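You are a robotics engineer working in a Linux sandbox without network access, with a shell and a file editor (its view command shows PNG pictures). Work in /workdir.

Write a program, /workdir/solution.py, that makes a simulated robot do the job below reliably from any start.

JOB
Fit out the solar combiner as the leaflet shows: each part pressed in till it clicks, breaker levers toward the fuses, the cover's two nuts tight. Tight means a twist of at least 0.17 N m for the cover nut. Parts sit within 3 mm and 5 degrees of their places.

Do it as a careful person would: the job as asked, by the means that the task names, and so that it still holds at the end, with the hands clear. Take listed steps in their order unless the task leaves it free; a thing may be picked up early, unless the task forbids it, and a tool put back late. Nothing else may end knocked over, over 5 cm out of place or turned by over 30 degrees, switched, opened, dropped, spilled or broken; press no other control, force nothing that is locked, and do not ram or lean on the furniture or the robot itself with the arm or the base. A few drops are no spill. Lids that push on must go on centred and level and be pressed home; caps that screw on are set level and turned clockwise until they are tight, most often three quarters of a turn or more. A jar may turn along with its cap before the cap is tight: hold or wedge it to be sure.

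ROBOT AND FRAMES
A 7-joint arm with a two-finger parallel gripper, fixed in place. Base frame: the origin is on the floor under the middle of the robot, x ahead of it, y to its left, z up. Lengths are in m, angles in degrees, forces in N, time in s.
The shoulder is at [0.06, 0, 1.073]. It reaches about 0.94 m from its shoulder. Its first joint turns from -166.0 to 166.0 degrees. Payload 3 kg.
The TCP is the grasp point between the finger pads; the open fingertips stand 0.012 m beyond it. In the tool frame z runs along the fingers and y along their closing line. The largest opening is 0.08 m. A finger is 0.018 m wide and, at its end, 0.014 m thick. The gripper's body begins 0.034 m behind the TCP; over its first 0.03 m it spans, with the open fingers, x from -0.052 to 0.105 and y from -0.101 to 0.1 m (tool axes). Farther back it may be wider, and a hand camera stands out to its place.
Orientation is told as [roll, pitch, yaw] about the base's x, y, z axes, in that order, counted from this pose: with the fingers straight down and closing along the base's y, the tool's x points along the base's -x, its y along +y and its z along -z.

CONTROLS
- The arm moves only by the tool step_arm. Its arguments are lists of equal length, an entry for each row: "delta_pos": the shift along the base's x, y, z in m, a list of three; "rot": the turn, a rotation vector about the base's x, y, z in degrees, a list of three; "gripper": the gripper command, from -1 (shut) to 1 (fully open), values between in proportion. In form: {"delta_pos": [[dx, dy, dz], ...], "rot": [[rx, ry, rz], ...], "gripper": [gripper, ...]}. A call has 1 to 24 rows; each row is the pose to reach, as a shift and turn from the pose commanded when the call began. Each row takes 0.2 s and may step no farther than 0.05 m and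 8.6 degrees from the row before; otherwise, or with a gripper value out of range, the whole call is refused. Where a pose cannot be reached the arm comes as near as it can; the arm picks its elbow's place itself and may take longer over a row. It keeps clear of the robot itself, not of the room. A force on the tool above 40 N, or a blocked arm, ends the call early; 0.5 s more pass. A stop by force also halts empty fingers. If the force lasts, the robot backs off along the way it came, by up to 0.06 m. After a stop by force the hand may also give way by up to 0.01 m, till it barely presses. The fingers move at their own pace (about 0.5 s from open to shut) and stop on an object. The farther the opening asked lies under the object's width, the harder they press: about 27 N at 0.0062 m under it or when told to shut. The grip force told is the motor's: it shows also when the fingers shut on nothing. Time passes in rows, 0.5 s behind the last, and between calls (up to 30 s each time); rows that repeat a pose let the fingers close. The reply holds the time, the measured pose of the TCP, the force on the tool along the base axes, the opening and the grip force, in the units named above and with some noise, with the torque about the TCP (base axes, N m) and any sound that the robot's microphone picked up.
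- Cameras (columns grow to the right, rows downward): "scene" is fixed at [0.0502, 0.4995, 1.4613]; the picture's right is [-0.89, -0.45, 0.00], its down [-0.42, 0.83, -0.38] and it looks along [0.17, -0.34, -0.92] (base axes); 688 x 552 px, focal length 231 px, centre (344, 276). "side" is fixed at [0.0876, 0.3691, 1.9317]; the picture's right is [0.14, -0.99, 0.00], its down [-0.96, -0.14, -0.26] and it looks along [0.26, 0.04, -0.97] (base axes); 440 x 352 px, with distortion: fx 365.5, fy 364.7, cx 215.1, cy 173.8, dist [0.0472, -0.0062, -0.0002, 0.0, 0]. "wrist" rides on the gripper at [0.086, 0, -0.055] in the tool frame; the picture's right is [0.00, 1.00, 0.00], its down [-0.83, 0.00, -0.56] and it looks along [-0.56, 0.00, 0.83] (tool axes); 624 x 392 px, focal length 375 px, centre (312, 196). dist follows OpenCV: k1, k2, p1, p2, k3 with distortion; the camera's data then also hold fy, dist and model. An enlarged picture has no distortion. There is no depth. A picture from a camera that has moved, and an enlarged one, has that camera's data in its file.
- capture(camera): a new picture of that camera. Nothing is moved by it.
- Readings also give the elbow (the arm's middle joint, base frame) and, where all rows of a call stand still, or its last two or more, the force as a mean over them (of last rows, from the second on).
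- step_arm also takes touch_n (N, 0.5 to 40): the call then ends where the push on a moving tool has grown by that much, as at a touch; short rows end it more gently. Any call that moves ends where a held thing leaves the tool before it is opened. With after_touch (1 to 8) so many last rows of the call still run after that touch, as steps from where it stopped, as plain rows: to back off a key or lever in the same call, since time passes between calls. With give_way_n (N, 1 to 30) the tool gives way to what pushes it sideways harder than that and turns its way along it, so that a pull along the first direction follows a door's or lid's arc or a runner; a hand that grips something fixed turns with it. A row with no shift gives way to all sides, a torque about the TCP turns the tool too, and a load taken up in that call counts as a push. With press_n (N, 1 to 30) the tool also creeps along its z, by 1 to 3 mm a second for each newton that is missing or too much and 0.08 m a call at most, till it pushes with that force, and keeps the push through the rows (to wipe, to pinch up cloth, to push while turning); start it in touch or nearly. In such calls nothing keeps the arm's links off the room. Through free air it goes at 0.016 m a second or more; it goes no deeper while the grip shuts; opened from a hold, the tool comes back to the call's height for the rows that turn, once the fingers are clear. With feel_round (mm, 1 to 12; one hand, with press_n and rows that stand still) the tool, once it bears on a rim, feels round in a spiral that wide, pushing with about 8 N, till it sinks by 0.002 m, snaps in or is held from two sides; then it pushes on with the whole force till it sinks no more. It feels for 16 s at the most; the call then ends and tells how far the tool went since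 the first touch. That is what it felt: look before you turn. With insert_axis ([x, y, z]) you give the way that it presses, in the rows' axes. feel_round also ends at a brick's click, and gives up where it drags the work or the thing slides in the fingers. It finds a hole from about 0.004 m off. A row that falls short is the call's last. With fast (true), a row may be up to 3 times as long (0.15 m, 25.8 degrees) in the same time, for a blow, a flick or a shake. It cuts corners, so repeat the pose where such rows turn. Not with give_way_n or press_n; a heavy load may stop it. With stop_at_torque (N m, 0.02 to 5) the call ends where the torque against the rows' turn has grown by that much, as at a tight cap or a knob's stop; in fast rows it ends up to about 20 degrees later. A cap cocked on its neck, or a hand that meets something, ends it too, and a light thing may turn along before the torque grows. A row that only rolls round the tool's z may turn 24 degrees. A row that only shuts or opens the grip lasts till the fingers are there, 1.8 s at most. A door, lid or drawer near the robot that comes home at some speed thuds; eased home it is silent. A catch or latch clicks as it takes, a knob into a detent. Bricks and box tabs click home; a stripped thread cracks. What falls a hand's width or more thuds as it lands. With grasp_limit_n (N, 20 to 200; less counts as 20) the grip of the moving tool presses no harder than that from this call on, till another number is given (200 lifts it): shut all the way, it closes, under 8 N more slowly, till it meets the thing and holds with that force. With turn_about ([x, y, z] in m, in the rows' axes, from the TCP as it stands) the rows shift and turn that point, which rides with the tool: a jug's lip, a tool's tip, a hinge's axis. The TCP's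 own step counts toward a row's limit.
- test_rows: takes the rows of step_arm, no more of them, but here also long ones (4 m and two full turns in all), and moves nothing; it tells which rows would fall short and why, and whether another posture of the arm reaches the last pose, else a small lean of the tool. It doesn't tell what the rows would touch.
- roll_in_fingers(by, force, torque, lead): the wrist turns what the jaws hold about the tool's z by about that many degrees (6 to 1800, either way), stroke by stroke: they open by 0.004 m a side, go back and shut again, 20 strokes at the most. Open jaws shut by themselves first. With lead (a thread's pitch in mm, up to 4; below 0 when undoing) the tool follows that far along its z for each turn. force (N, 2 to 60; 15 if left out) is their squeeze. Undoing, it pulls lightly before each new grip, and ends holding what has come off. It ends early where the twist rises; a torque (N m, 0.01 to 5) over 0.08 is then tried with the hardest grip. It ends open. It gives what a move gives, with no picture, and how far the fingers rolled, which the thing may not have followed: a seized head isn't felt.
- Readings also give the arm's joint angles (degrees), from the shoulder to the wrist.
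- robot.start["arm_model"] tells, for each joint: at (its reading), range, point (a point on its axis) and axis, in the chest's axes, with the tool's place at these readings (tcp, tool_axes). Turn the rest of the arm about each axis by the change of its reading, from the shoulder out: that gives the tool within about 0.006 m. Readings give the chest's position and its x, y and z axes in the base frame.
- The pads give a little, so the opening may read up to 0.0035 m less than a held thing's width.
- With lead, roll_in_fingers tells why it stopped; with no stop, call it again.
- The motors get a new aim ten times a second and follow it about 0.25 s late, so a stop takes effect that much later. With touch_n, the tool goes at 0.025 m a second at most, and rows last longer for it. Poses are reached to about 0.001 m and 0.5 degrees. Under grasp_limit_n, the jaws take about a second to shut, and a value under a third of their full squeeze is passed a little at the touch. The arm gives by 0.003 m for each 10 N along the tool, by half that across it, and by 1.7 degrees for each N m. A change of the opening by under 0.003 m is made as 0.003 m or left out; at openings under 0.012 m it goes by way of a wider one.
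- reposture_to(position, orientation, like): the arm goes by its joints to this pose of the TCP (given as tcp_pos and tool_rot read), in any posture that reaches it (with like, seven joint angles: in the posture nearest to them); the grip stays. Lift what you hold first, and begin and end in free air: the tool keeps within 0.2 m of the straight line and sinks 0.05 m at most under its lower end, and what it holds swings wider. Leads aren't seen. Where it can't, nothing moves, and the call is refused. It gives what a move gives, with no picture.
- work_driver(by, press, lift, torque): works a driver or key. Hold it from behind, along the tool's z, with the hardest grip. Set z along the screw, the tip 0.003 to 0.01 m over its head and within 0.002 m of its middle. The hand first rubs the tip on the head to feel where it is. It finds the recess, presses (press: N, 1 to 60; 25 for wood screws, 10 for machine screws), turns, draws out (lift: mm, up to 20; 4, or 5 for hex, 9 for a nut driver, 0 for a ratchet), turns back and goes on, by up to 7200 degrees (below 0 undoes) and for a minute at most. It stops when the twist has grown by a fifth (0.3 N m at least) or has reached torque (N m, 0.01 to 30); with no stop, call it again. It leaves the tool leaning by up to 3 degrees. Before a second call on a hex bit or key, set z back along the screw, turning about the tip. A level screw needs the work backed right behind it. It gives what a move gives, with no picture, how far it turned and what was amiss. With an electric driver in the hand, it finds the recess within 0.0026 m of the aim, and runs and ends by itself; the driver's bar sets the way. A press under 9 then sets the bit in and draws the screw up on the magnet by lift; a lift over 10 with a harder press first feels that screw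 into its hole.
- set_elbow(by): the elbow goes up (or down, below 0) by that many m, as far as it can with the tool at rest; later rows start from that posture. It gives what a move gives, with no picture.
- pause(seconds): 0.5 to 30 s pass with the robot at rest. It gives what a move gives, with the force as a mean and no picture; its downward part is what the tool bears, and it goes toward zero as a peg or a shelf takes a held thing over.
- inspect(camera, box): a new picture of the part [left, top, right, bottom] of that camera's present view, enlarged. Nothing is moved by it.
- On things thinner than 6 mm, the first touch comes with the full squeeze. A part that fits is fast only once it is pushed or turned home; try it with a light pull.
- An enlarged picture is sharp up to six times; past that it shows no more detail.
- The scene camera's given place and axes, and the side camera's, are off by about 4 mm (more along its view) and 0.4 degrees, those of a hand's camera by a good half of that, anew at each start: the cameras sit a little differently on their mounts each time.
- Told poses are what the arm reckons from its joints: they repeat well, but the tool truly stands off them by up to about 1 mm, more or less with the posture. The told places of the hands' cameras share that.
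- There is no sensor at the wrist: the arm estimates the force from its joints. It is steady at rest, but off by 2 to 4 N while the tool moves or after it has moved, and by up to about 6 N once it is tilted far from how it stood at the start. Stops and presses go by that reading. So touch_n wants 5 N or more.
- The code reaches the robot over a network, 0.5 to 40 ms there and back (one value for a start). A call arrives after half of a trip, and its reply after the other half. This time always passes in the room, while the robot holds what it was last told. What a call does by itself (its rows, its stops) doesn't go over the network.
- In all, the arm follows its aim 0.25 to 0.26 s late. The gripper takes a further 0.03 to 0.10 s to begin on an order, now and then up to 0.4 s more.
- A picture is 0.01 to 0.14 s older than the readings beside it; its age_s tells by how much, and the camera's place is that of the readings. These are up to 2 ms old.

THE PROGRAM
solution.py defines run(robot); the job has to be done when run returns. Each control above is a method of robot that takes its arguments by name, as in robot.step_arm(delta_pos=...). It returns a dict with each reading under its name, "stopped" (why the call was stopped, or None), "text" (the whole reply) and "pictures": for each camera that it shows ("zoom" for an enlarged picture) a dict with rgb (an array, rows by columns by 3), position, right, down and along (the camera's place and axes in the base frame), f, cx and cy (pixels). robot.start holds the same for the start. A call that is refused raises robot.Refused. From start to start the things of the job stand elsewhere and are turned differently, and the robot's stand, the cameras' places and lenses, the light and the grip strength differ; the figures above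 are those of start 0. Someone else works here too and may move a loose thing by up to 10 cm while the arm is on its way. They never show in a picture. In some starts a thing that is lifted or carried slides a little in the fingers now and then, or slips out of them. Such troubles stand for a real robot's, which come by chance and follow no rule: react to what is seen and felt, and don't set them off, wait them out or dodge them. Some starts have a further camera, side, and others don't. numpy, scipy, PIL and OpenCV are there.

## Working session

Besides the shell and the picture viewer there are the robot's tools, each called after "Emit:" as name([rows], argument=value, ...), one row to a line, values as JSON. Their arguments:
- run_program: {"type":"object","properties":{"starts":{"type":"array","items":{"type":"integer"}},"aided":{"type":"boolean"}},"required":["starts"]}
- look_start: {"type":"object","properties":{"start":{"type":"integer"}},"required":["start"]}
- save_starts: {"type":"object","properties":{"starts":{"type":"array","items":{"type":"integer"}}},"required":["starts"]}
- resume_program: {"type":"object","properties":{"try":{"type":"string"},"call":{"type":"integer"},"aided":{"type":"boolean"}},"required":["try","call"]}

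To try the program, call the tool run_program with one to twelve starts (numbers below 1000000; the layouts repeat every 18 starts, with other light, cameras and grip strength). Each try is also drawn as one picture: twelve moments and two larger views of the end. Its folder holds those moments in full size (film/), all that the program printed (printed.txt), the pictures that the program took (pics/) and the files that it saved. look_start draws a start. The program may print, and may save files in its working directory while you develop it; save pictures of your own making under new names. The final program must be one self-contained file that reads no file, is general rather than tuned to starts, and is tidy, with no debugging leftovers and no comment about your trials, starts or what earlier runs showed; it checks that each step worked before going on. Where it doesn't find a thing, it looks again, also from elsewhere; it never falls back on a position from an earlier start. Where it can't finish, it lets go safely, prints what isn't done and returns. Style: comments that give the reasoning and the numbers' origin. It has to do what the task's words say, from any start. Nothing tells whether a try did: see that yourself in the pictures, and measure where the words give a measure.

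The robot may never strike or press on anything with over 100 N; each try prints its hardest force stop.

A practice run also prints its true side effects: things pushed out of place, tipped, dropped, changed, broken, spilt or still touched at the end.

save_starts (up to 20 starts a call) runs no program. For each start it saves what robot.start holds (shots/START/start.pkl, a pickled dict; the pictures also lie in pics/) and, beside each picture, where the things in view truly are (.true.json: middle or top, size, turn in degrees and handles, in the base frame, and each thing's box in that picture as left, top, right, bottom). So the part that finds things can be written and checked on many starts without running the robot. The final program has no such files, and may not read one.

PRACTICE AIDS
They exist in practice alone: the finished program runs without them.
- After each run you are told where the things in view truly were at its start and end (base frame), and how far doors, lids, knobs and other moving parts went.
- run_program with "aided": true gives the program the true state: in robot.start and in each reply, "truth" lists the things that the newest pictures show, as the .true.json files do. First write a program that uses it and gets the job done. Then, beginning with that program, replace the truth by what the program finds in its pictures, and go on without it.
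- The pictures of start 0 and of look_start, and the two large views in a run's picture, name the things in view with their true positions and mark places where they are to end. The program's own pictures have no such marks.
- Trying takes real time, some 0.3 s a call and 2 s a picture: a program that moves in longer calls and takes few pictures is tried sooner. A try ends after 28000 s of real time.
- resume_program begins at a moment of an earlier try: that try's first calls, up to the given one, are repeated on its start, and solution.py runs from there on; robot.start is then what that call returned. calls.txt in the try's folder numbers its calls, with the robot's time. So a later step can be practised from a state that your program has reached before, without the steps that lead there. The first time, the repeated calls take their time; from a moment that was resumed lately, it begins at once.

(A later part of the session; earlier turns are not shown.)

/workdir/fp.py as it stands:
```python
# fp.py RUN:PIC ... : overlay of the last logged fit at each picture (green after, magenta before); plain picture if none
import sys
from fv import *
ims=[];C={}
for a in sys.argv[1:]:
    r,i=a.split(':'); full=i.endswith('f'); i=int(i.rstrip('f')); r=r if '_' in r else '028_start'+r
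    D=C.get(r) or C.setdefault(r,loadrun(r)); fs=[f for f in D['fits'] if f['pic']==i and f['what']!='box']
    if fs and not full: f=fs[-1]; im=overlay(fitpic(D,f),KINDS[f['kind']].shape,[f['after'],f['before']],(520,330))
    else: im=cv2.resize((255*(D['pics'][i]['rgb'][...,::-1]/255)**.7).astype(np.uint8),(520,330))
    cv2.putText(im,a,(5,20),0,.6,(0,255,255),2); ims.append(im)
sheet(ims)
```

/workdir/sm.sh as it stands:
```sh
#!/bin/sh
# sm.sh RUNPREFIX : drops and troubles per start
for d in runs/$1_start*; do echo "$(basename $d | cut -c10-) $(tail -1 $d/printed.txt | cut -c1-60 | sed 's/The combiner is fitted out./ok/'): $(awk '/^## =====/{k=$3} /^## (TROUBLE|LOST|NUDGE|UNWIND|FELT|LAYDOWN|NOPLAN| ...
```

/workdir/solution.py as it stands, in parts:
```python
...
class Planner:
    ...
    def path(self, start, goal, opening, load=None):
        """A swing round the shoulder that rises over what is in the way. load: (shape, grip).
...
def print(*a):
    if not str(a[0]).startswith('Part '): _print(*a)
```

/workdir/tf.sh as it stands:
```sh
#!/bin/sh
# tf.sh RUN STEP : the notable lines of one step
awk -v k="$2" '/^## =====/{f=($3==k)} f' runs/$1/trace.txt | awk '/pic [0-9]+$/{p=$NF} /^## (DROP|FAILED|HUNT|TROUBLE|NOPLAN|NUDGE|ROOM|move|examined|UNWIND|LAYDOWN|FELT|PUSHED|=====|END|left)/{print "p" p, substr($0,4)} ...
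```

Emit:
run_program(starts=[126,127,128,129,131,132,133,134,135,136,137,138], aided=true)

```text
start 126: the program ran to its end; ended at 1037 s after 480 calls; force stops 0; side effects: none; picture: runs/044_start126/film.png
truly, at the start (base frame, m): clear cover middle [0.718, 0.274, 0.787], turned -38.0 degrees; blue string fuse middle [0.072, 0.58, 0.755], turned -35.0 degrees; yellow string fuse middle [0.105, 0.557, 0.755], turned -35.0 degrees; yellow string fuse middle [0.171, 0.511, 0.755], turned -35.0 degrees; blue string fuse middle [0.138, 0.534, 0.755], turned -35.0 degrees; fuse guard middle [0.32, 0.74, 0.766], turned -67.0 degrees; red surge plug middle [0.183, 0.636, 0.749], turned 110.0 degrees; circuit breaker middle [0.51, 0.239, 0.777], turned -34.0 degrees; green surge plug middle [0.474, 0.635, 0.749], turned 36.0 degrees; circuit breaker middle [0.561, 0.146, 0.777], turned -44.0 degrees; red surge plug middle [0.037, 0.753, 0.749], turned 72.0 degrees; circuit breaker middle [0.649, 0.09, 0.777], turned -37.0 degrees; comb bar middle [0.539, 0.555, 0.746], turned 95.0 degrees; cover nut middle [0.238, 0.675, 0.752], turned -97.0 degrees; cover nut middle [0.601, 0.498, 0.752], turned -116.0 degrees
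truly, at the end (base frame, m): clear cover middle [0.427, 0.435, 0.814], turned -45.0 degrees; blue string fuse middle [0.425, 0.365, 0.767], turned -45.0 degrees; yellow string fuse middle [0.38, 0.41, 0.767], turned -45.0 degrees; yellow string fuse middle [0.402, 0.387, 0.767], turned -45.0 degrees; blue string fuse middle [0.357, 0.432, 0.767], turned -45.0 degrees; fuse guard middle [0.391, 0.398, 0.772], turned -45.0 degrees; red surge plug middle [0.409, 0.51, 0.783], turned 135.0 degrees; circuit breaker middle [0.473, 0.446, 0.793], turned -45.0 degrees; green surge plug middle [0.424, 0.495, 0.783], turned -45.0 degrees; circuit breaker middle [0.488, 0.431, 0.793], turned -45.0 degrees; red surge plug middle [0.439, 0.48, 0.783], turned 135.0 degrees; circuit breaker middle [0.503, 0.416, 0.793], turned -45.0 degrees; comb bar middle [0.51, 0.453, 0.813], turned -47.0 degrees; cover nut middle [0.355, 0.508, 0.852], turned -117.0 degrees; cover nut middle [0.501, 0.362, 0.852], turned 164.0 degrees; leaflet middle [0.624, 0.722, 0.873], turned -42.0 degrees
The combiner is fitted out.

start 127: the program ran to its end; ended at 2020 s after 695 calls; force stops 0; side effects: none; picture: runs/044_start127/film.png
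truly, at the start (base frame, m): clear cover middle [0.682, 0.246, 0.787], turned -50.0 degrees; blue string fuse middle [0.046, 0.644, 0.755], turned -47.0 degrees; yellow string fuse middle [0.073, 0.615, 0.755], turned -47.0 degrees; yellow string fuse middle [0.128, 0.556, 0.755], turned -47.0 degrees; blue string fuse middle [0.101, 0.585, 0.755], turned -47.0 degrees; fuse guard middle [0.143, 0.804, 0.766], turned -147.0 degrees; red surge plug middle [0.237, 0.59, 0.749], turned 156.0 degrees; circuit breaker middle [0.475, 0.218, 0.777], turned -70.0 degrees; green surge plug middle [0.385, 0.649, 0.749], turned -79.0 degrees; circuit breaker middle [0.488, 0.121, 0.777], turned -20.0 degrees; red surge plug middle [0.178, 0.391, 0.749], turned -163.0 degrees; circuit breaker middle [0.567, 0.102, 0.777], turned -57.0 degrees; comb bar middle [0.507, 0.532, 0.746], turned 78.0 degrees; cover nut middle [0.382, 0.745, 0.752], turned 136.0 degrees; cover nut middle [0.355, 0.226, 0.752], turned 127.0 degrees; fuse board middle [0.105, 0.581, 0.749], turned -47.0 degrees
truly, at the end (base frame, m): clear cover middle [0.682, 0.246, 0.787], turned -50.0 degrees; blue string fuse middle [0.046, 0.644, 0.755], turned -47.0 degrees; yellow string fuse middle [0.073, 0.615, 0.755], turned -47.0 degrees; yellow string fuse middle [0.128, 0.556, 0.755], turned -47.0 degrees; blue string fuse middle [0.101, 0.585, 0.755], turned -47.0 degrees; fuse guard middle [0.143, 0.804, 0.766], turned -147.0 degrees; red surge plug middle [0.373, 0.475, 0.783], turned 135.0 degrees; circuit breaker middle [0.453, 0.396, 0.793], turned -45.0 degrees; green surge plug middle [0.389, 0.459, 0.783], turned 135.0 degrees; circuit breaker middle [0.438, 0.411, 0.793], turned -45.0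 degrees; red surge plug middle [0.404, 0.445, 0.783], turned 135.0 degrees; circuit breaker middle [0.468, 0.38, 0.793], turned -45.0 degrees; comb bar middle [0.438, 0.469, 0.771], turned -50.0 degrees; cover nut middle [0.382, 0.745, 0.752], turned 136.0 degrees; cover nut middle [0.355, 0.226, 0.752], turned 127.0 degrees; fuse board middle [0.105, 0.581, 0.749], turned -47.0 degrees
Stopped, as the fingers missed the comb bar. Not done: comb bar, blue fuse, yellow fuse, yellow fuse, blue fuse, fuse guard, clear cover, cover nut, cover nut.

start 128: the program ran to its end; ended at 1100 s after 506 calls; force stops 0; side effects: none; picture: runs/044_start128/film.png
truly, at the start (base frame, m): clear cover middle [0.776, 0.247, 0.787], turned 54.0 degrees; blue string fuse middle [0.067, 0.618, 0.755], turned -43.0 degrees; yellow string fuse middle [0.097, 0.591, 0.755], turned -43.0 degrees; yellow string fuse middle [0.155, 0.536, 0.755], turned -43.0 degrees; blue string fuse middle [0.126, 0.564, 0.755], turned -43.0 degrees; fuse guard middle [0.224, 0.688, 0.766], turned 9.0 degrees; red surge plug middle [0.332, 0.605, 0.749], turned -54.0 degrees; circuit breaker middle [0.497, 0.25, 0.777], turned -77.0 degrees; green surge plug middle [0.417, 0.661, 0.749], turned -25.0 degrees; circuit breaker middle [0.509, 0.172, 0.777], turned -42.0 degrees; red surge plug middle [0.549, 0.521, 0.749], turned -168.0 degrees; circuit breaker middle [0.576, 0.1, 0.777], turned -57.0 degrees; comb bar middle [0.206, 0.415, 0.746], turned -147.0 degrees; cover nut middle [0.334, 0.27, 0.752], turned -36.0 degrees; cover nut middle [0.137, 0.453, 0.752], turned -150.0 degrees
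truly, at the end (base frame, m): clear cover middle [0.428, 0.435, 0.814], turned 135.0 degrees; blue string fuse middle [0.425, 0.364, 0.767], turned -45.0 degrees; yellow string fuse middle [0.403, 0.387, 0.767], turned -45.0 degrees; yellow string fuse middle [0.38, 0.41, 0.767], turned -45.0 degrees; blue string fuse middle [0.358, 0.433, 0.767], turned -45.0 degrees; fuse guard middle [0.391, 0.398, 0.772], turned -45.0 degrees; red surge plug middle [0.409, 0.51, 0.783], turned 135.0 degrees; circuit breaker middle [0.488, 0.431, 0.793], turned -45.0 degrees; green surge plug middle [0.424, 0.495, 0.783], turned -45.0 degrees; circuit breaker middle [0.473, 0.446, 0.793], turned -45.0 degrees; red surge plug middle [0.439, 0.48, 0.783], turned 135.0 degrees; circuit breaker middle [0.503, 0.416, 0.793], turned -46.0 degrees; comb bar middle [0.51, 0.453, 0.813], turned 134.0 degrees; cover nut middle [0.501, 0.362, 0.852], turned 18.0 degrees; cover nut middle [0.355, 0.508, 0.852], turned -72.0 degrees; leaflet middle [0.659, 0.64, 0.873], turned -42.0 degrees
The combiner is fitted out.

start 129: the program ran to its end; ended at 1771 s after 766 calls; force stops 0; side effects: none; picture: runs/044_start129/film.png
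truly, at the start (base frame, m): clear cover middle [0.763, 0.25, 0.787], turned -33.0 degrees; blue string fuse middle [0.051, 0.639, 0.755], turned -32.0 degrees; yellow string fuse middle [0.085, 0.618, 0.755], turned -32.0 degrees; yellow string fuse middle [0.152, 0.575, 0.755], turned -32.0 degrees; blue string fuse middle [0.119, 0.597, 0.755], turned -32.0 degrees; fuse guard middle [0.256, 0.633, 0.766], turned 126.0 degrees; red surge plug middle [0.197, 0.431, 0.749], turned -110.0 degrees; circuit breaker middle [0.45, 0.204, 0.777], turned -52.0 degrees; green surge plug middle [0.487, 0.629, 0.749], turned 1.0 degrees; circuit breaker middle [0.489, 0.183, 0.777], turned -46.0 degrees; red surge plug middle [0.381, 0.615, 0.749], turned 114.0 degrees; circuit breaker middle [0.573, 0.077, 0.777], turned -38.0 degrees; comb bar middle [0.333, 0.328, 0.746], turned 4.0 degrees; cover nut middle [0.108, 0.477, 0.752], turned -88.0 degrees; cover nut middle [0.498, 0.53, 0.752], turned 17.0 degrees
truly, at the end (base frame, m): clear cover middle [0.428, 0.435, 0.814], turned -45.0 degrees; blue string fuse middle [0.358, 0.433, 0.767], turned -45.0 degrees; yellow string fuse middle [0.403, 0.387, 0.767], turned -45.0 degrees; yellow string fuse middle [0.38, 0.41, 0.767], turned -45.0 degrees; blue string fuse middle [0.425, 0.364, 0.767], turned -45.0 degrees; fuse guard middle [0.391, 0.398, 0.772], turned 135.0 degrees; red surge plug middle [0.439, 0.48, 0.783], turned -45.0 degrees; circuit breaker middle [0.473, 0.446, 0.793], turned -45.0 degrees; green surge plug middle [0.425, 0.495, 0.783], turned 135.0 degrees; circuit breaker middle [0.488, 0.431, 0.793], turned -44.0 degrees; red surge plug middle [0.409, 0.511, 0.783], turned 135.0 degrees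; circuit breaker middle [0.503, 0.416, 0.793], turned -45.0 degrees; comb bar middle [0.51, 0.453, 0.813], turned -46.0 degrees; cover nut middle [0.355, 0.508, 0.852], turned -101.0 degrees; cover nut middle [0.501, 0.362, 0.852], turned -59.0 degrees; leaflet middle [0.657, 0.675, 0.873], turned -46.0 degrees
The combiner is fitted out.

start 131: the program ran to its end; ended at 1053 s after 494 calls; force stops 0; side effects: none; picture: runs/044_start131/film.png
truly, at the start (base frame, m): clear cover middle [0.701, -0.367, 0.787], turned 85.0 degrees; blue string fuse middle [0.504, 0.379, 0.755], turned -99.0 degrees; yellow string fuse middle [0.498, 0.339, 0.755], turned -99.0 degrees; yellow string fuse middle [0.486, 0.26, 0.755], turned -99.0 degrees; blue string fuse middle [0.492, 0.3, 0.755], turned -99.0 degrees; fuse guard middle [0.742, 0.366, 0.766], turned 20.0 degrees; red surge plug middle [0.659, 0.17, 0.749], turned -80.0 degrees; circuit breaker middle [0.455, -0.201, 0.777], turned -62.0 degrees; green surge plug middle [0.711, 0.258, 0.749], turned -37.0 degrees; circuit breaker middle [0.51, -0.28, 0.777], turned -73.0 degrees; red surge plug middle [0.726, 0.059, 0.749], turned 60.0 degrees; circuit breaker middle [0.412, -0.341, 0.777], turned -85.0 degrees; comb bar middle [0.386, 0.202, 0.746], turned -66.0 degrees; cover nut middle [0.619, 0.234, 0.752], turned 28.0 degrees; cover nut middle [0.601, 0.436, 0.752], turned -123.0 degrees; fuse board middle [0.491, 0.294, 0.749], turned -99.0 degrees
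truly, at the end (base frame, m): clear cover middle [0.56, 0.005, 0.814], turned 90.0 degrees; blue string fuse middle [0.508, -0.043, 0.767], turned -90.0 degrees; yellow string fuse middle [0.509, 0.021, 0.767], turned -90.0 degrees; yellow string fuse middle [0.509, -0.011, 0.767], turned -90.0 degrees; blue string fuse middle [0.509, 0.053, 0.767], turned -90.0 degrees; fuse guard middle [0.508, 0.005, 0.772], turned 90.0 degrees; red surge plug middle [0.6, 0.071, 0.783], turned 90.0 degrees; circuit breaker middle [0.6, -0.019, 0.793], turned -90.0 degrees; green surge plug middle [0.6, 0.049, 0.783], turned 90.0 degrees; circuit breaker middle [0.6, -0.04, 0.793], turned -90.0 degrees; red surge plug middle [0.6, 0.028, 0.783], turned 90.0 degrees; circuit breaker middle [0.6, -0.062, 0.793], turned -90.0 degrees; comb bar middle [0.631, -0.041, 0.813], turned -89.0 degrees; cover nut middle [0.56, 0.108, 0.852], turned -151.0 degrees; cover nut middle [0.56, -0.098, 0.852], turned -135.0 degrees; leaflet middle [0.886, 0.071, 0.873], turned -90.0 degrees
The combiner is fitted out.

start 132: the program ran to its end; ended at 1040 s after 502 calls; force stops 0; side effects: none; picture: runs/044_start132/film.png
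truly, at the start (base frame, m): clear cover middle [0.626, -0.377, 0.787], turned -101.0 degrees; blue string fuse middle [0.447, 0.314, 0.755], turned -89.0 degrees; yellow string fuse middle [0.448, 0.274, 0.755], turned -89.0 degrees; yellow string fuse middle [0.45, 0.194, 0.755], turned -89.0 degrees; blue string fuse middle [0.449, 0.234, 0.755], turned -89.0 degrees; fuse guard middle [0.578, 0.235, 0.766], turned 161.0 degrees; red surge plug middle [0.609, 0.485, 0.749], turned -163.0 degrees; circuit breaker middle [0.432, -0.258, 0.777], turned -54.0 degrees; green surge plug middle [0.625, 0.395, 0.749], turned 97.0 degrees; circuit breaker middle [0.436, -0.32, 0.777], turned -101.0 degrees; red surge plug middle [0.718, 0.043, 0.749], turned 168.0 degrees; circuit breaker middle [0.421, -0.406, 0.777], turned -67.0 degrees; comb bar middle [0.526, 0.119, 0.748], turned -56.0 degrees; cover nut middle [0.391, -0.008, 0.752], turned -142.0 degrees; cover nut middle [0.474, 0.389, 0.752], turned -19.0 degrees; fuse board middle [0.449, 0.228, 0.749], turned -89.0 degrees
truly, at the end (base frame, m): clear cover middle [0.56, -0.045, 0.814], turned -90.0 degrees; blue string fuse middle [0.508, -0.093, 0.767], turned -90.0 degrees; yellow string fuse middle [0.508, -0.061, 0.767], turned -90.0 degrees; yellow string fuse middle [0.509, -0.029, 0.767], turned -90.0 degrees; blue string fuse middle [0.508, 0.003, 0.767], turned -90.0 degrees; fuse guard middle [0.508, -0.045, 0.772], turned 90.0 degrees; red surge plug middle [0.6, -0.021, 0.783], turned 90.0 degrees; circuit breaker middle [0.6, -0.069, 0.793], turned -90.0 degrees; green surge plug middle [0.6, 0.0, 0.783], turned 90.0 degrees; circuit breaker middle [0.6, -0.09, 0.793], turned -90.0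 degrees; red surge plug middle [0.6, 0.022, 0.783], turned -90.0 degrees; circuit breaker middle [0.6, -0.112, 0.793], turned -90.0 degrees; comb bar middle [0.631, -0.091, 0.813], turned -90.0 degrees; cover nut middle [0.56, 0.058, 0.852], turned -176.0 degrees; cover nut middle [0.56, -0.148, 0.852], turned -83.0 degrees; leaflet middle [0.907, -0.072, 0.873], turned -94.0 degrees
The combiner is fitted out.

start 133: the program ran to its end; ended at 1166 s after 566 calls; force stops 0; side effects: none; picture: runs/044_start133/film.png
truly, at the start (base frame, m): clear cover middle [0.63, 0.235, 0.787], turned -39.0 degrees; blue string fuse middle [0.015, 0.556, 0.755], turned -35.0 degrees; yellow string fuse middle [0.048, 0.533, 0.755], turned -35.0 degrees; yellow string fuse middle [0.114, 0.488, 0.755], turned -35.0 degrees; blue string fuse middle [0.081, 0.51, 0.755], turned -35.0 degrees; fuse guard middle [0.244, 0.718, 0.766], turned -45.0 degrees; red surge plug middle [0.399, 0.775, 0.749], turned 11.0 degrees; circuit breaker middle [0.401, 0.221, 0.777], turned -69.0 degrees; green surge plug middle [0.038, 0.702, 0.749], turned -102.0 degrees; circuit breaker middle [0.483, 0.117, 0.777], turned -44.0 degrees; red surge plug middle [0.436, 0.592, 0.749], turned 72.0 degrees; circuit breaker middle [0.515, 0.061, 0.777], turned -22.0 degrees; comb bar middle [0.138, 0.597, 0.746], turned -148.0 degrees; cover nut middle [0.252, 0.315, 0.752], turned -30.0 degrees; cover nut middle [0.079, 0.638, 0.752], turned -176.0 degrees; fuse board middle [0.086, 0.507, 0.749], turned -35.0 degrees
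truly, at the end (base frame, m): clear cover middle [0.357, 0.436, 0.814], turned -45.0 degrees; blue string fuse middle [0.355, 0.365, 0.767], turned -45.0 degrees; yellow string fuse middle [0.309, 0.409, 0.767], turned -45.0 degrees; yellow string fuse middle [0.332, 0.387, 0.767], turned -45.0 degrees; blue string fuse middle [0.287, 0.432, 0.767], turned -45.0 degrees; fuse guard middle [0.32, 0.398, 0.772], turned -45.0 degrees; red surge plug middle [0.368, 0.48, 0.783], turned -45.0 degrees; circuit breaker middle [0.418, 0.431, 0.793], turned -45.0 degrees; green surge plug middle [0.354, 0.495, 0.783], turned 135.0 degrees; circuit breaker middle [0.402, 0.446, 0.793], turned -45.0 degrees; red surge plug middle [0.338, 0.51, 0.783], turned 135.0 degrees; circuit breaker middle [0.433, 0.416, 0.793], turned -45.0 degrees; comb bar middle [0.439, 0.453, 0.813], turned -45.0 degrees; cover nut middle [0.43, 0.362, 0.852], turned 31.0 degrees; cover nut middle [0.284, 0.508, 0.852], turned 135.0 degrees; leaflet middle [0.676, 0.592, 0.873], turned -47.0 degrees
The combiner is fitted out.

start 134: the program ran to its end; ended at 1103 s after 548 calls; force stops 0; side effects: none; picture: runs/044_start134/film.png
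truly, at the start (base frame, m): clear cover middle [0.644, 0.235, 0.787], turned -31.0 degrees; blue string fuse middle [0.008, 0.592, 0.755], turned -44.0 degrees; yellow string fuse middle [0.037, 0.564, 0.755], turned -44.0 degrees; yellow string fuse middle [0.094, 0.508, 0.755], turned -44.0 degrees; blue string fuse middle [0.065, 0.536, 0.755], turned -44.0 degrees; fuse guard middle [0.092, 0.821, 0.766], turned 111.0 degrees; red surge plug middle [0.245, 0.759, 0.749], turned 71.0 degrees; circuit breaker middle [0.402, 0.173, 0.777], turned -57.0 degrees; green surge plug middle [-0.069, 0.709, 0.749], turned -5.0 degrees; circuit breaker middle [0.485, 0.122, 0.777], turned -41.0 degrees; red surge plug middle [0.406, 0.595, 0.749], turned -64.0 degrees; circuit breaker middle [0.524, 0.059, 0.777], turned -49.0 degrees; comb bar middle [0.192, 0.665, 0.746], turned -106.0 degrees; cover nut middle [0.285, 0.639, 0.752], turned -5.0 degrees; cover nut middle [0.076, 0.707, 0.752], turned -36.0 degrees; fuse board middle [0.07, 0.532, 0.749], turned -44.0 degrees
truly, at the end (base frame, m): clear cover middle [0.357, 0.435, 0.814], turned -45.0 degrees; blue string fuse middle [0.354, 0.364, 0.767], turned -45.0 degrees; yellow string fuse middle [0.332, 0.387, 0.767], turned -45.0 degrees; yellow string fuse middle [0.309, 0.41, 0.767], turned -45.0 degrees; blue string fuse middle [0.287, 0.433, 0.767], turned -45.0 degrees; fuse guard middle [0.32, 0.398, 0.772], turned 135.0 degrees; red surge plug middle [0.369, 0.48, 0.783], turned 135.0 degrees; circuit breaker middle [0.402, 0.446, 0.793], turned -45.0 degrees; green surge plug middle [0.354, 0.495, 0.783], turned -45.0 degrees; circuit breaker middle [0.418, 0.431, 0.793], turned -45.0 degrees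; red surge plug middle [0.338, 0.511, 0.783], turned 135.0 degrees; circuit breaker middle [0.433, 0.416, 0.793], turned -45.0 degrees; comb bar middle [0.439, 0.453, 0.813], turned -44.0 degrees; cover nut middle [0.284, 0.508, 0.852], turned 151.0 degrees; cover nut middle [0.43, 0.362, 0.852], turned -87.0 degrees; leaflet middle [0.528, 0.686, 0.873], turned -46.0 degrees
The combiner is fitted out.

start 135: the program ran to its end; ended at 1127 s after 536 calls; force stops 0; side effects: none; picture: runs/044_start135/film.png
truly, at the start (base frame, m): clear cover middle [0.672, -0.192, 0.787], turned -96.0 degrees; blue string fuse middle [0.532, 0.51, 0.755], turned -93.0 degrees; yellow string fuse middle [0.53, 0.47, 0.755], turned -93.0 degrees; yellow string fuse middle [0.526, 0.39, 0.755], turned -93.0 degrees; blue string fuse middle [0.528, 0.43, 0.755], turned -93.0 degrees; fuse guard middle [0.767, 0.315, 0.766], turned 93.0 degrees; red surge plug middle [0.44, 0.515, 0.749], turned 177.0 degrees; circuit breaker middle [0.454, -0.054, 0.777], turned -121.0 degrees; green surge plug middle [0.62, 0.485, 0.749], turned -108.0 degrees; circuit breaker middle [0.458, -0.119, 0.777], turned -98.0 degrees; red surge plug middle [0.618, 0.298, 0.749], turned -8.0 degrees; circuit breaker middle [0.479, -0.166, 0.777], turned -83.0 degrees; comb bar middle [0.468, 0.104, 0.746], turned 60.0 degrees; cover nut middle [0.449, 0.205, 0.752], turned 40.0 degrees; cover nut middle [0.754, 0.46, 0.752], turned 137.0 degrees; fuse board middle [0.528, 0.424, 0.749], turned -93.0 degrees
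truly, at the end (base frame, m): clear cover middle [0.61, 0.105, 0.814], turned -90.0 degrees; blue string fuse middle [0.558, 0.153, 0.767], turned -90.0 degrees; yellow string fuse middle [0.558, 0.089, 0.767], turned -90.0 degrees; yellow string fuse middle [0.559, 0.121, 0.767], turned -90.0 degrees; blue string fuse middle [0.559, 0.057, 0.767], turned -90.0 degrees; fuse guard middle [0.558, 0.105, 0.772], turned 90.0 degrees; red surge plug middle [0.65, 0.172, 0.783], turned 90.0 degrees; circuit breaker middle [0.65, 0.06, 0.793], turned -90.0 degrees; green surge plug middle [0.65, 0.15, 0.783], turned 90.0 degrees; circuit breaker middle [0.65, 0.081, 0.793], turned -90.0 degrees; red surge plug middle [0.65, 0.129, 0.783], turned 90.0 degrees; circuit breaker middle [0.65, 0.038, 0.793], turned -90.0 degrees; comb bar middle [0.681, 0.06, 0.813], turned -89.0 degrees; cover nut middle [0.61, 0.208, 0.852], turned 163.0 degrees; cover nut middle [0.61, 0.002, 0.852], turned -135.0 degrees; leaflet middle [0.932, 0.05, 0.873], turned -91.0 degrees
The combiner is fitted out.

start 136: the program ran to its end; ended at 1031 s after 493 calls; force stops 0; side effects: none; picture: runs/044_start136/film.png
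truly, at the start (base frame, m): clear cover middle [0.799, 0.334, 0.787], turned 46.0 degrees; blue string fuse middle [0.157, 0.66, 0.755], turned -58.0 degrees; yellow string fuse middle [0.178, 0.626, 0.755], turned -58.0 degrees; yellow string fuse middle [0.22, 0.558, 0.755], turned -58.0 degrees; blue string fuse middle [0.199, 0.592, 0.755], turned -58.0 degrees; fuse guard middle [0.361, 0.764, 0.766], turned 148.0 degrees; red surge plug middle [0.339, 0.645, 0.749], turned -91.0 degrees; circuit breaker middle [0.479, 0.243, 0.777], turned -83.0 degrees; green surge plug middle [0.023, 0.716, 0.749], turned -82.0 degrees; circuit breaker middle [0.561, 0.214, 0.777], turned -67.0 degrees; red surge plug middle [0.093, 0.831, 0.749], turned 110.0 degrees; circuit breaker middle [0.647, 0.169, 0.777], turned -57.0 degrees; comb bar middle [0.565, 0.571, 0.746], turned 128.0 degrees; cover nut middle [0.664, 0.496, 0.752], turned -105.0 degrees; cover nut middle [0.307, 0.389, 0.752], turned 119.0 degrees
truly, at the end (base frame, m): clear cover middle [0.463, 0.471, 0.814], turned 135.0 degrees; blue string fuse middle [0.461, 0.4, 0.767], turned -45.0 degrees; yellow string fuse middle [0.438, 0.423, 0.767], turned -45.0 degrees; yellow string fuse middle [0.416, 0.445, 0.767], turned -45.0 degrees; blue string fuse middle [0.393, 0.468, 0.767], turned -45.0 degrees; fuse guard middle [0.426, 0.433, 0.772], turned 135.0 degrees; red surge plug middle [0.444, 0.546, 0.783], turned 135.0 degrees; circuit breaker middle [0.524, 0.466, 0.793], turned -45.0 degrees; green surge plug middle [0.46, 0.53, 0.783], turned -45.0 degrees; circuit breaker middle [0.508, 0.482, 0.793], turned -45.0 degrees; red surge plug middle [0.475, 0.515, 0.783], turned 135.0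 degrees; circuit breaker middle [0.539, 0.451, 0.793], turned -45.0 degrees; comb bar middle [0.546, 0.488, 0.813], turned 136.0 degrees; cover nut middle [0.536, 0.397, 0.852], turned -149.0 degrees; cover nut middle [0.39, 0.543, 0.852], turned -146.0 degrees; leaflet middle [0.65, 0.746, 0.873], turned -45.0 degrees
The combiner is fitted out.

start 137: the program ran to its end; ended at 1118 s after 532 calls; force stops 0; side effects: none; picture: runs/044_start137/film.png
truly, at the start (base frame, m): clear cover middle [0.676, -0.212, 0.787], turned 77.0 degrees; blue string fuse middle [0.549, 0.483, 0.755], turned -87.0 degrees; yellow string fuse middle [0.551, 0.443, 0.755], turned -87.0 degrees; yellow string fuse middle [0.556, 0.363, 0.755], turned -87.0 degrees; blue string fuse middle [0.553, 0.403, 0.755], turned -87.0 degrees; fuse guard middle [0.799, 0.414, 0.766], turned -133.0 degrees; red surge plug middle [0.458, 0.531, 0.749], turned 139.0 degrees; circuit breaker middle [0.451, -0.072, 0.777], turned -90.0 degrees; green surge plug middle [0.644, 0.584, 0.749], turned -102.0 degrees; circuit breaker middle [0.472, -0.189, 0.777], turned -89.0 degrees; red surge plug middle [0.665, 0.329, 0.749], turned -179.0 degrees; circuit breaker middle [0.479, -0.234, 0.777], turned -83.0 degrees; comb bar middle [0.749, 0.278, 0.746], turned 11.0 degrees; cover nut middle [0.451, 0.459, 0.752], turned 170.0 degrees; cover nut middle [0.481, 0.402, 0.752], turned -77.0 degrees
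truly, at the end (base frame, m): clear cover middle [0.611, 0.106, 0.814], turned 90.0 degrees; blue string fuse middle [0.558, 0.153, 0.767], turned -90.0 degrees; yellow string fuse middle [0.559, 0.121, 0.767], turned -90.0 degrees; yellow string fuse middle [0.558, 0.089, 0.767], turned -90.0 degrees; blue string fuse middle [0.559, 0.057, 0.767], turned -90.0 degrees; fuse guard middle [0.558, 0.105, 0.772], turned -90.0 degrees; red surge plug middle [0.65, 0.129, 0.783], turned 90.0 degrees; circuit breaker middle [0.65, 0.081, 0.793], turned -89.0 degrees; green surge plug middle [0.65, 0.15, 0.783], turned -90.0 degrees; circuit breaker middle [0.65, 0.059, 0.793], turned -90.0 degrees; red surge plug middle [0.65, 0.172, 0.783], turned 90.0 degrees; circuit breaker middle [0.65, 0.038, 0.793], turned -90.0 degrees; comb bar middle [0.681, 0.06, 0.813], turned -90.0 degrees; cover nut middle [0.61, 0.002, 0.852], turned 171.0 degrees; cover nut middle [0.61, 0.208, 0.852], turned 74.0 degrees; leaflet middle [0.919, 0.101, 0.873], turned -91.0 degrees
The combiner is fitted out.

start 138: the program ran to its end; ended at 1354 s after 635 calls; force stops 0; side effects: none; picture: runs/044_start138/film.png
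truly, at the start (base frame, m): clear cover middle [0.593, 0.437, 0.787], turned 49.0 degrees; blue string fuse middle [0.02, 0.772, 0.755], turned -45.0 degrees; yellow string fuse middle [0.049, 0.743, 0.755], turned -45.0 degrees; yellow string fuse middle [0.105, 0.687, 0.755], turned -45.0 degrees; blue string fuse middle [0.077, 0.715, 0.755], turned -45.0 degrees; fuse guard middle [0.198, 0.852, 0.766], turned 141.0 degrees; red surge plug middle [0.259, 0.752, 0.749], turned -136.0 degrees; circuit breaker middle [0.355, 0.371, 0.777], turned -57.0 degrees; green surge plug middle [-0.007, 0.681, 0.749], turned -135.0 degrees; circuit breaker middle [0.398, 0.338, 0.777], turned -27.0 degrees; red surge plug middle [-0.081, 0.731, 0.749], turned -135.0 degrees; circuit breaker middle [0.519, 0.249, 0.777], turned -46.0 degrees; comb bar middle [0.193, 0.448, 0.746], turned -87.0 degrees; cover nut middle [0.098, 0.806, 0.752], turned 141.0 degrees; cover nut middle [0.405, 0.749, 0.752], turned 131.0 degrees
truly, at the end (base frame, m): clear cover middle [0.357, 0.577, 0.814], turned 135.0 degrees; blue string fuse middle [0.355, 0.506, 0.767], turned -45.0 degrees; yellow string fuse middle [0.332, 0.529, 0.767], turned -45.0 degrees; yellow string fuse middle [0.31, 0.551, 0.767], turned -45.0 degrees; blue string fuse middle [0.286, 0.573, 0.767], turned -45.0 degrees; fuse guard middle [0.32, 0.54, 0.772], turned 135.0 degrees; red surge plug middle [0.338, 0.652, 0.783], turned 135.0 degrees; circuit breaker middle [0.418, 0.572, 0.793], turned -45.0 degrees; green surge plug middle [0.354, 0.636, 0.783], turned -45.0 degrees; circuit breaker middle [0.402, 0.588, 0.793], turned -45.0 degrees; red surge plug middle [0.369, 0.621, 0.783], turned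 135.0 degrees; circuit breaker middle [0.433, 0.557, 0.793], turned -45.0 degrees; comb bar middle [0.439, 0.594, 0.813], turned 136.0 degrees; cover nut middle [0.284, 0.649, 0.852], turned -152.0 degrees; cover nut middle [0.43, 0.503, 0.852], turned 118.0 degrees; leaflet middle [0.622, 0.8, 0.873], turned -45.0 degrees
The combiner is fitted out.
```

```bash
cd /workdir; W=520 sh sm.sh 044; N=45 W=130 sh tf.sh 044_start127 6
```

```text
126 ok: <6>FELT [1.2,2.6,5.1][-0.5,0,-0.1] False; <7>FELT [-0.1,0.5,-2.8][2.2,0.1,0.2] True; <9>FELT [0.1,1,-0.9][0.6,-0.2,-0.1] True; 
127 Stopped, as the fingers missed the comb bar. Not done: comb : <6>L[-266,85,12]; <6>L[39,72,105]; <6>TROUBLE no comb bar is to be seen; <6>TROUBLE no comb bar is to be seen; <6>TROUBLE no comb bar is to be seen; <6>fingers missed the comb bar; <6>comb bar is not where it was; <6>fingers missed the comb bar; 
128 ok: <4>FELT [-0.9,1.2,0.5][0.4,-0.3,1] False; <6>comb bar is not where it was; 
129 ok: <0>fingers missed the red plug; <0>L[-171,57,34]; <1>fingers met something on the way to the green plug; <2>L[-134,-156,28]; <6>L[117,23,110]; <12>ROOM cover nut inf; <14>L[168,-9,136]; <14>NOPLAN cover nut; <14>NUDGE cover nut [[-34,-21,112],[-34,-71,112]]; 
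131 ok: 
132 ok: <9>FELT [0.3,0.2,-1.4][0.1,-0.3,-0.1] True; 
133 ok: <2>L[-190,39,24]; <6>L[-153,48,103]; <8>FELT [-0.3,0.5,1.4][-0.7,-0.2,0.3] False; <8>FELT [-0,0.5,1.6][0.1,-0.3,0.3] False; <8>FELT [-0.4,0.6,-3.1][3.5,1.2,-0.6] True; <9>FELT [-0.2,-0.7,-1][1.9,0.9,-0.5] True; 
134 ok: <8>FELT [-0.2,-0.4,-1.2][0.7,-0.6,0] True; <12>fingers missed the clear cover; <13>L[-165,13,124]; 
135 ok: <2>red plug is not where it was; <6>LAYDOWN 0 [502.9,-112.9,746.2][-72.5,-62.4,62.1]; <7>FELT [0.4,0.7,-0.3][0.7,-0.5,0.1] True; <9>yellow fuse does not lie as it seemed to; 
136 ok: 
137 ok: <7>FELT [0.1,0.1,-1.6][0.9,-0.9,-0.3] True; <9>FELT [0,0.2,-0.9][0.6,-0.4,-0.2] True; <10>FELT [0.2,-0.4,-0.9][1,-0.5,-0.1] True; 
138 ok: <0>L[-160,-37,78]; <0>red plug does not lie as it seemed to; <0>L[-131,-143,25]; <0>L[-162,-99,54]; <0>fingers met something on the way to the red plug; <2>L[-234,-199,40]; <2>L[-118,-172,25]; <7>FELT [-0.3,0.3,-2][0.4,-0.5,-0.1] True; <12>ROOM cover nut inf; 
p ===== 6 comb bar 425
p63 examined comb bar [((0.68),'te [0.8,-0.1,0] z 0.746 tilt 90')]
p63 move comb bar 0 0 20 False from [-13,175,6]
p66 move comb bar 50 -40 20 True from [-265,80,6]
p72 examined comb bar [((0.62),'te [-0.2,-0.7,-0.2] z 0.746 tilt 90')]
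p72 move comb bar 50 -40 20 True from [-265,67,6]
p77 HUNT comb bar ((0.42),'[-12.1,80.9,13][-1.7,-13.3,174.7]','te [-4,3.7,-3.6] z 0.771 tilt 49')
p80 HUNT comb bar ((0.52),'[20.5,63.4,63.6][-108.5,-22.5,118.1]','te [-15.4,17.6,-34.6] z 0.771 tilt 49')
p81 examined comb bar []
p96 HUNT comb bar ((0.4),'[-76,267.4,41.7][-122.8,56.9,-92.3]','te [39.3,-182.3,-3.5] z 0.771 tilt 49')
p99 HUNT comb bar ((0.22),'[153.6,264.2,30.2][34.4,-84.6,-21.6]','te [-148.8,-179.8,0.9] z 0.771 tilt 49')
p102 HUNT comb bar ((0.45),'[-85.5,281.3,25.2][-117,60.1,-72.1]','te [49.3,-200.7,15] z 0.771 tilt 49')
p105 HUNT comb bar ((0.35),'[15.9,-23.1,63.6][11.7,-167.6,6.5]','te [-28.2,106.3,-11.6] z 0.771 tilt 49')
p105 TROUBLE no comb bar is to be seen
p121 HUNT comb bar ((0.4),'[-81.9,267,44.4][-155.7,23.4,-66.2]','te [49.4,-186.7,1.3] z 0.771 tilt 49')
p124 HUNT comb bar ((0.3),'[143,267.4,29.3][-88.4,29.5,-102.3]','te [-180.7,-189.4,-3] z 0.771 tilt 49')
p127 HUNT comb bar ((0.39),'[12.8,-84.3,66.3][3.8,115.3,-1.9]','te [-49.1,166.7,-26.2] z 0.771 tilt 49')
p130 HUNT comb bar ((0.2),'[-12.8,-63.5,61.9][-0.2,72.4,49.7]','te [-21.7,134.9,-38.6] z 0.771 tilt 49')
p130 TROUBLE no comb bar is to be seen
p146 HUNT comb bar ((0.17),'[-55.4,-24.5,33.8][84.1,-98.3,76.5]','te [34.2,125.3,5.4] z 0.771 tilt 49')
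p149 HUNT comb bar ((0.27),'[232.9,-234.3,34.7][-163.1,-0.2,8.7]','te [-247.3,309.3,16.8] z 0.771 tilt 49')
p152 HUNT comb bar ((0.44),'[-72.8,-233,17.6][-13.8,-33.6,-11.9]','te [67.4,308.1,-4.3] z 0.771 tilt 49')
p155 HUNT comb bar ((0.2),'[-224.1,-248.2,33.8][-148.8,10,-50.1]','te [194.3,322.4,12.8] z 0.771 tilt 49')
p155 TROUBLE no comb bar is to be seen
p171 HUNT comb bar ((0.3),'[-272.5,-121.5,49.4][-164.9,3.1,0.6]','te [255.9,197.1,2.4] z 0.771 tilt 49')
p174 HUNT comb bar None
p177 HUNT comb bar ((0.22),'[154.9,258.3,30.9][-3.2,-74.6,-44.5]','te [-153.3,-186.9,-6.7] z 0.771 tilt 49')
p180 HUNT comb bar ((0.47),'[-65.5,264.2,21.1][-57.1,-9.1,-139.6]','te [35.2,-189.2,-6] z 0.771 tilt 49')
p181 examined comb bar []
p196 HUNT comb bar None
p199 HUNT comb bar None
p202 HUNT comb bar ((0.32),'[41.6,-100.7,84.7][-163,-0.6,22.2]','te [-52.5,176.2,-33.7] z 0.771 tilt 49')
p205 HUNT comb bar ((0.5),'[-363,-39.9,23.5][16.2,21.4,-94.9]','te [345.6,129.9,-12.6] z 0.771 tilt 49')
p206 examined comb bar []
p207 examined comb bar [((0.45),'te [389.5,147.4,1.8] z 0.771 tilt 49')]
p208 examined comb bar [((0.41),'te [387.6,166.1,1.7] z 0.771 tilt 49')]
p209 examined comb bar []
p210 examined comb bar []
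p211 examined comb bar [((0.23),'te [589.6,52.9,9.8] z 0.771 tilt 49')]
p212 examined comb bar []
p227 HUNT comb bar ((0.42),'[-274,-84,45.7][97.6,110,-68.4]','te [263.6,181.3,-1.7] z 0.771 tilt 49')
p230 HUNT comb bar ((0.22),'[-26.2,-30,33.6][-62.2,52.2,-142.7]','te [-6.4,120.8,-14.1] z 0.771 tilt 49')
p233 HUNT comb bar ((0.49),'[-417.3,-58.1,-2.4][6.5,21.8,-94.7]','te [397.4,146.1,12.8] z 0.771 tilt 49')
p236 HUNT comb bar ((0.68),'[-338.9,-91.5,7.3][-22.3,23.7,-90.5]','te [311.6,173.3,4.5] z 0.771 tilt 49')
p237 examined comb bar [((0.68),'te [311.6,173.3,4.5] z 0.771 tilt 49')]
```

```bash
cd /workdir && python3 fp.py 044_start127:75f 044_start127:76f 044_start127:77f 044_start127:78f 044_start127:79f 044_start127:80f; sed -n '/^## move comb bar 50 -40 20 True from \[-265.0, 67/,/LOST/p' runs/044_start127/trace.txt | cut -c1-170 | tail -8
```

```text
[262] t449.9  (16, [21.4, 24.4, -67.8]) {'touch_n': 8} z0.7562 F[-0.5, 0.6, 0.1] M[-0.02, -0.06, 0.17] w0.042 g0.1  || p[0.2391, 0.6188, 0.7562] r[0.1, 49.8, -131.9] j[88
[263] t451.4  (1, [0.0, 0.0, 0.0])  z0.7562 F[-0.7, -0.4, 0.7] M[0.13, -0.08, 0.16] w0.0192 g28.8  || p[0.2386, 0.6192, 0.7562] r[0.2, 50.1, -131.9] j[88, 44, -14, 107, -
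[264] t452.5  (3, [-5.7, -6.3, 23.1])  z0.7786 F[-0.5, 0.3, -0.6] M[-0.04, -0.06, 0.2] w0.0192 g28.3  || p[0.2334, 0.6126, 0.7786] r[0.2, 50.1, -131.9] j[89, 40, -14, 111
[265] capture pic 74
## grip 0.88 0.88  [0.9, 0.2, 0.5][0.9, -0.8, -0.1] true-est [0.4, -0.5, 0.1] z 0.769 tilt 90
[266] t457.9  (20, [248.2, -188.3, 108.0])  z0.8877 F[0.1, -0.2, 2.6] M[-0.21, 0.11, 0.0] w0.0 g21.3 ['stopped in row 20: the held thing left the tool; the commanded pose
## TROUBLE the part slipped out of the fingers
## LOST at [39.0, 72.0, 105.0]
```

View /workdir/v/p.png

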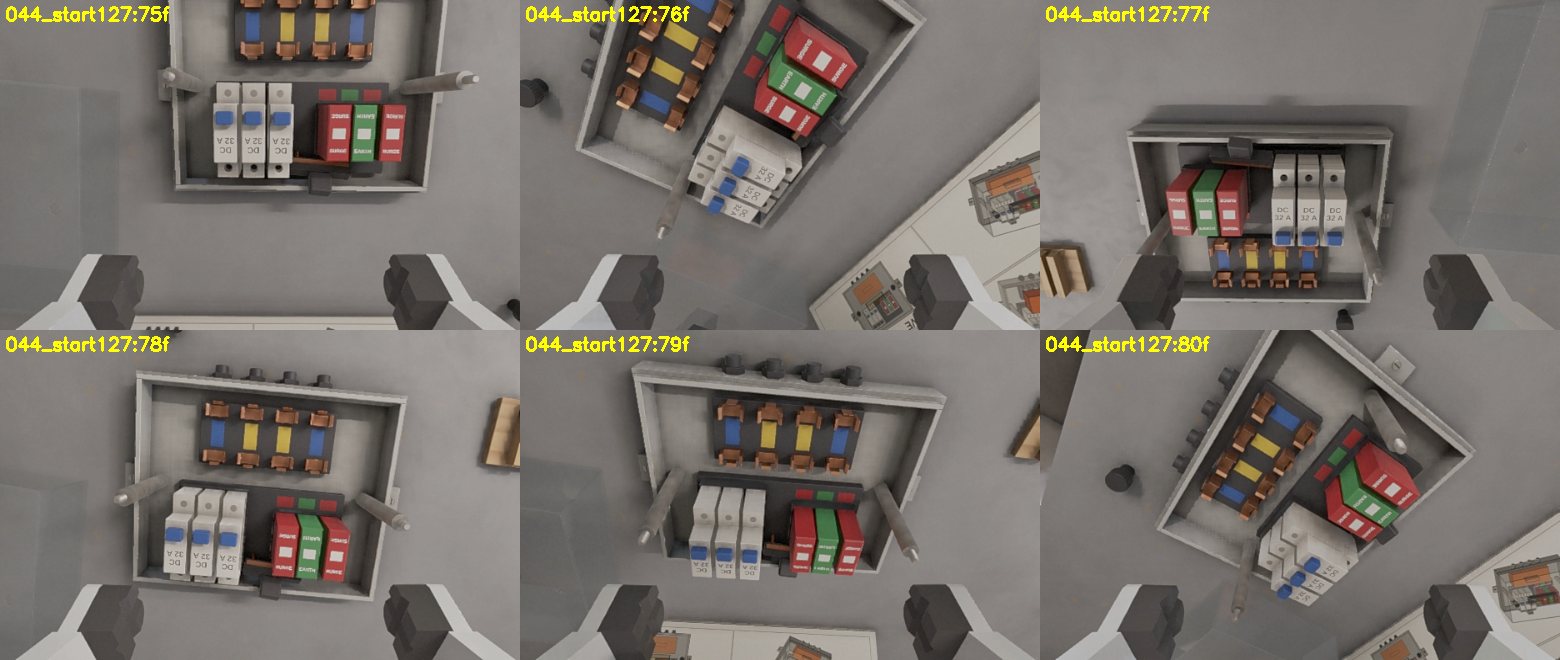

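```bash
cd /workdir && cat > t55.py <<'E'
import re,glob,os,collections,numpy as np
C=collections.Counter(); n=0
for d in sorted(glob.glob('runs/0[3-9]*_start*')):
    if not os.path.exists(d+'/trace.txt'): continue
    src=open(d+'/solution.py').read(); T=open(d+'/trace.txt').read()
    if '## DROP' in T or '===== 0' not in T: continue
    n+=1; ok='fitted out' in open(d+'/printed.txt').read(); kind=None; rows=[]
    for l in T.split('\n'):
        if l.startswith('## move'): kind=re.match(r'## move (\D+) -?\d',l)[1]
        if l.startswith('## LOST'):
            p=eval(l[10:]); inb=abs(p[0])<165 and abs(p[1])<130
            C[(kind.split()[-1],inb)]+=1; rows.append((kind,p,inb))
    if not ok: print(d[5:],open(d+'/printed.txt').read()[-300:].split('Not done')[0][-60:].strip(),[(k.split()[-1],p) for k,p,i in rows][-2:])
    elif any(i and k=='comb bar' for k,p,i in rows): print('   ok',d[5:],[p for k,p,i in rows if i and k=='comb bar'])
print(n,sorted(C.items()))
E
python3 t55.py; cat src/f_fit.py | sed -n 1,60p
```

```text
   ok 037_start104 [[52.0, 72.0, 106.0]]
041_start101 Stopped, as the green plug does not come to lie as needed. []
043_start121 Stopped, as the cover nut cannot be reached. [('plug', [-114.0, 155.0, 25.0]), ('nut', [-4.0, 148.0, 136.0])]
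044_start127 Stopped, as the fingers missed the comb bar. [('bar', [-266.0, 85.0, 12.0]), ('bar', [39.0, 72.0, 105.0])]
   ok 044_start129 [[117.0, 23.0, 110.0]]
   ok 044_start133 [[-153.0, 48.0, 103.0]]
60 [(('bar', False), 3), (('bar', True), 4), (('breaker', False), 3), (('breaker', True), 3), (('cover', False), 1), (('guard', False), 1), (('nut', False), 3), (('nut', True), 2), (('plug', False), 15), (('plug', True), 6)]


# ---------------------------------------------------------------- fitting shapes to pictures

class Edges:
    """The steps in colour that a picture shows across a shape's edges, within `reach` of where they are expected."""

    def __init__(self, picture, shape, at, reach, blockers=()):
        index = shape.edges(at, picture.eye)
        points = apply(at, shape.point[index])
        pixels, scale = picture.project(points), picture.scale(points)
        along = picture.project(points + shape.tangent[index] @ at[:3, :3].T * MM) - pixels
        length = np.linalg.norm(along, axis=1)
        keep = picture.unblocked(points, blockers) & (length > 0.25 * scale * MM)
        self.picture, self.own, self.pixels, self.scale = picture, shape.point[index[keep]], pixels[keep], scale[keep]
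        along = along[keep] / length[keep, None]
        self.normal = np.c_[-along[:, 1], along[:, 0]]
        if not len(self):
            self.offsets = self.strength = np.zeros((0, 1))
            return
        half = int(np.ceil(reach * np.median(self.scale) * 2)) + 5
        steps = np.arange(-half, half + 1) * 0.5
        line = self.pixels[:, None] + steps[:, None] * self.normal[:, None]
        profile = np.mean([picture.sample(line + k * along[:, None], picture.rgb) for k in (-1.5, 0, 1.5)], axis=0)
        profile = np.sqrt(profile + 8)  # evens out the contrast between light and shade
        slope = np.linalg.norm(profile[:, 4:] - profile[:, :-4], axis=2)
        left, mid, right = slope[:, :-2], slope[:, 1:-1], slope[:, 2:]
        peak = (mid >= left) & (mid > right)
        self.offsets = steps[3:-3] + 0.25 * np.clip((left - right) / np.minimum(left + right - 2 * mid, -1e-6), -2, 2)
        # Grain gives slopes up to about 0.25; the ripples that sharpening leaves beside a step are discounted.
        rival = cv2.dilate(mid, np.ones((1, 15), np.uint8))
        self.strength = peak * mid ** 2 / (mid ** 2 + 0.5 ** 2) * np.clip(2.5 * mid / (rival + 1e-6) - 0.5, 0, 1)

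    def __len__(self):
        return len(self.own)

    def misses(self, at, spread):
        """For each sample: how far (m) the likeliest step lies from the edge, and how much it is trusted."""
        here = ((self.picture.project(apply(at, self.own)) - self.pixels) * self.normal).sum(1)
        miss = (self.offsets - here[:, None]) / self.scale[:, None]
        spread = np.maximum(spread, 0.6 / self.scale)[:, None]
        trust = self.strength * np.exp(-0.5 * (miss / spread) ** 2)
        rows, best = np.arange(len(self)), trust.argmax(1)
        return miss[rows, best], trust[rows, best]

    def gradient(self, at):
        """The samples, and the direction in space that moves each across its edge in the picture."""
        points, axes = apply(at, self.own), self.picture.pose[:3, :3]
        local = (points - self.picture.eye) @ axes
        return points, np.c_[self.normal, -(self.normal * local[:, :2]).sum(1) / local[:, 2]] @ axes.T


ON_BENCH = (20, 20, 0.7, 1.0, 1.0, 20)  # freedom (mm and degrees) of a thing that rests on the bench
TUMBLED = (20, 20, 20, 15, 15, 15)  # that of one which may lie on anything
EDGE_NOISE = 0.4 * MM
INDEPENDENT = 40  # the errors of neighbouring samples go together, so a fit's samples count as this many at most


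def fit(shape, at, pictures, freedom=ON_BENCH, reach=3.0, axes=np.eye(3), blockers=()):
    """Moves a shape onto its edges in the pictures, from up to `reach` mm off.
```

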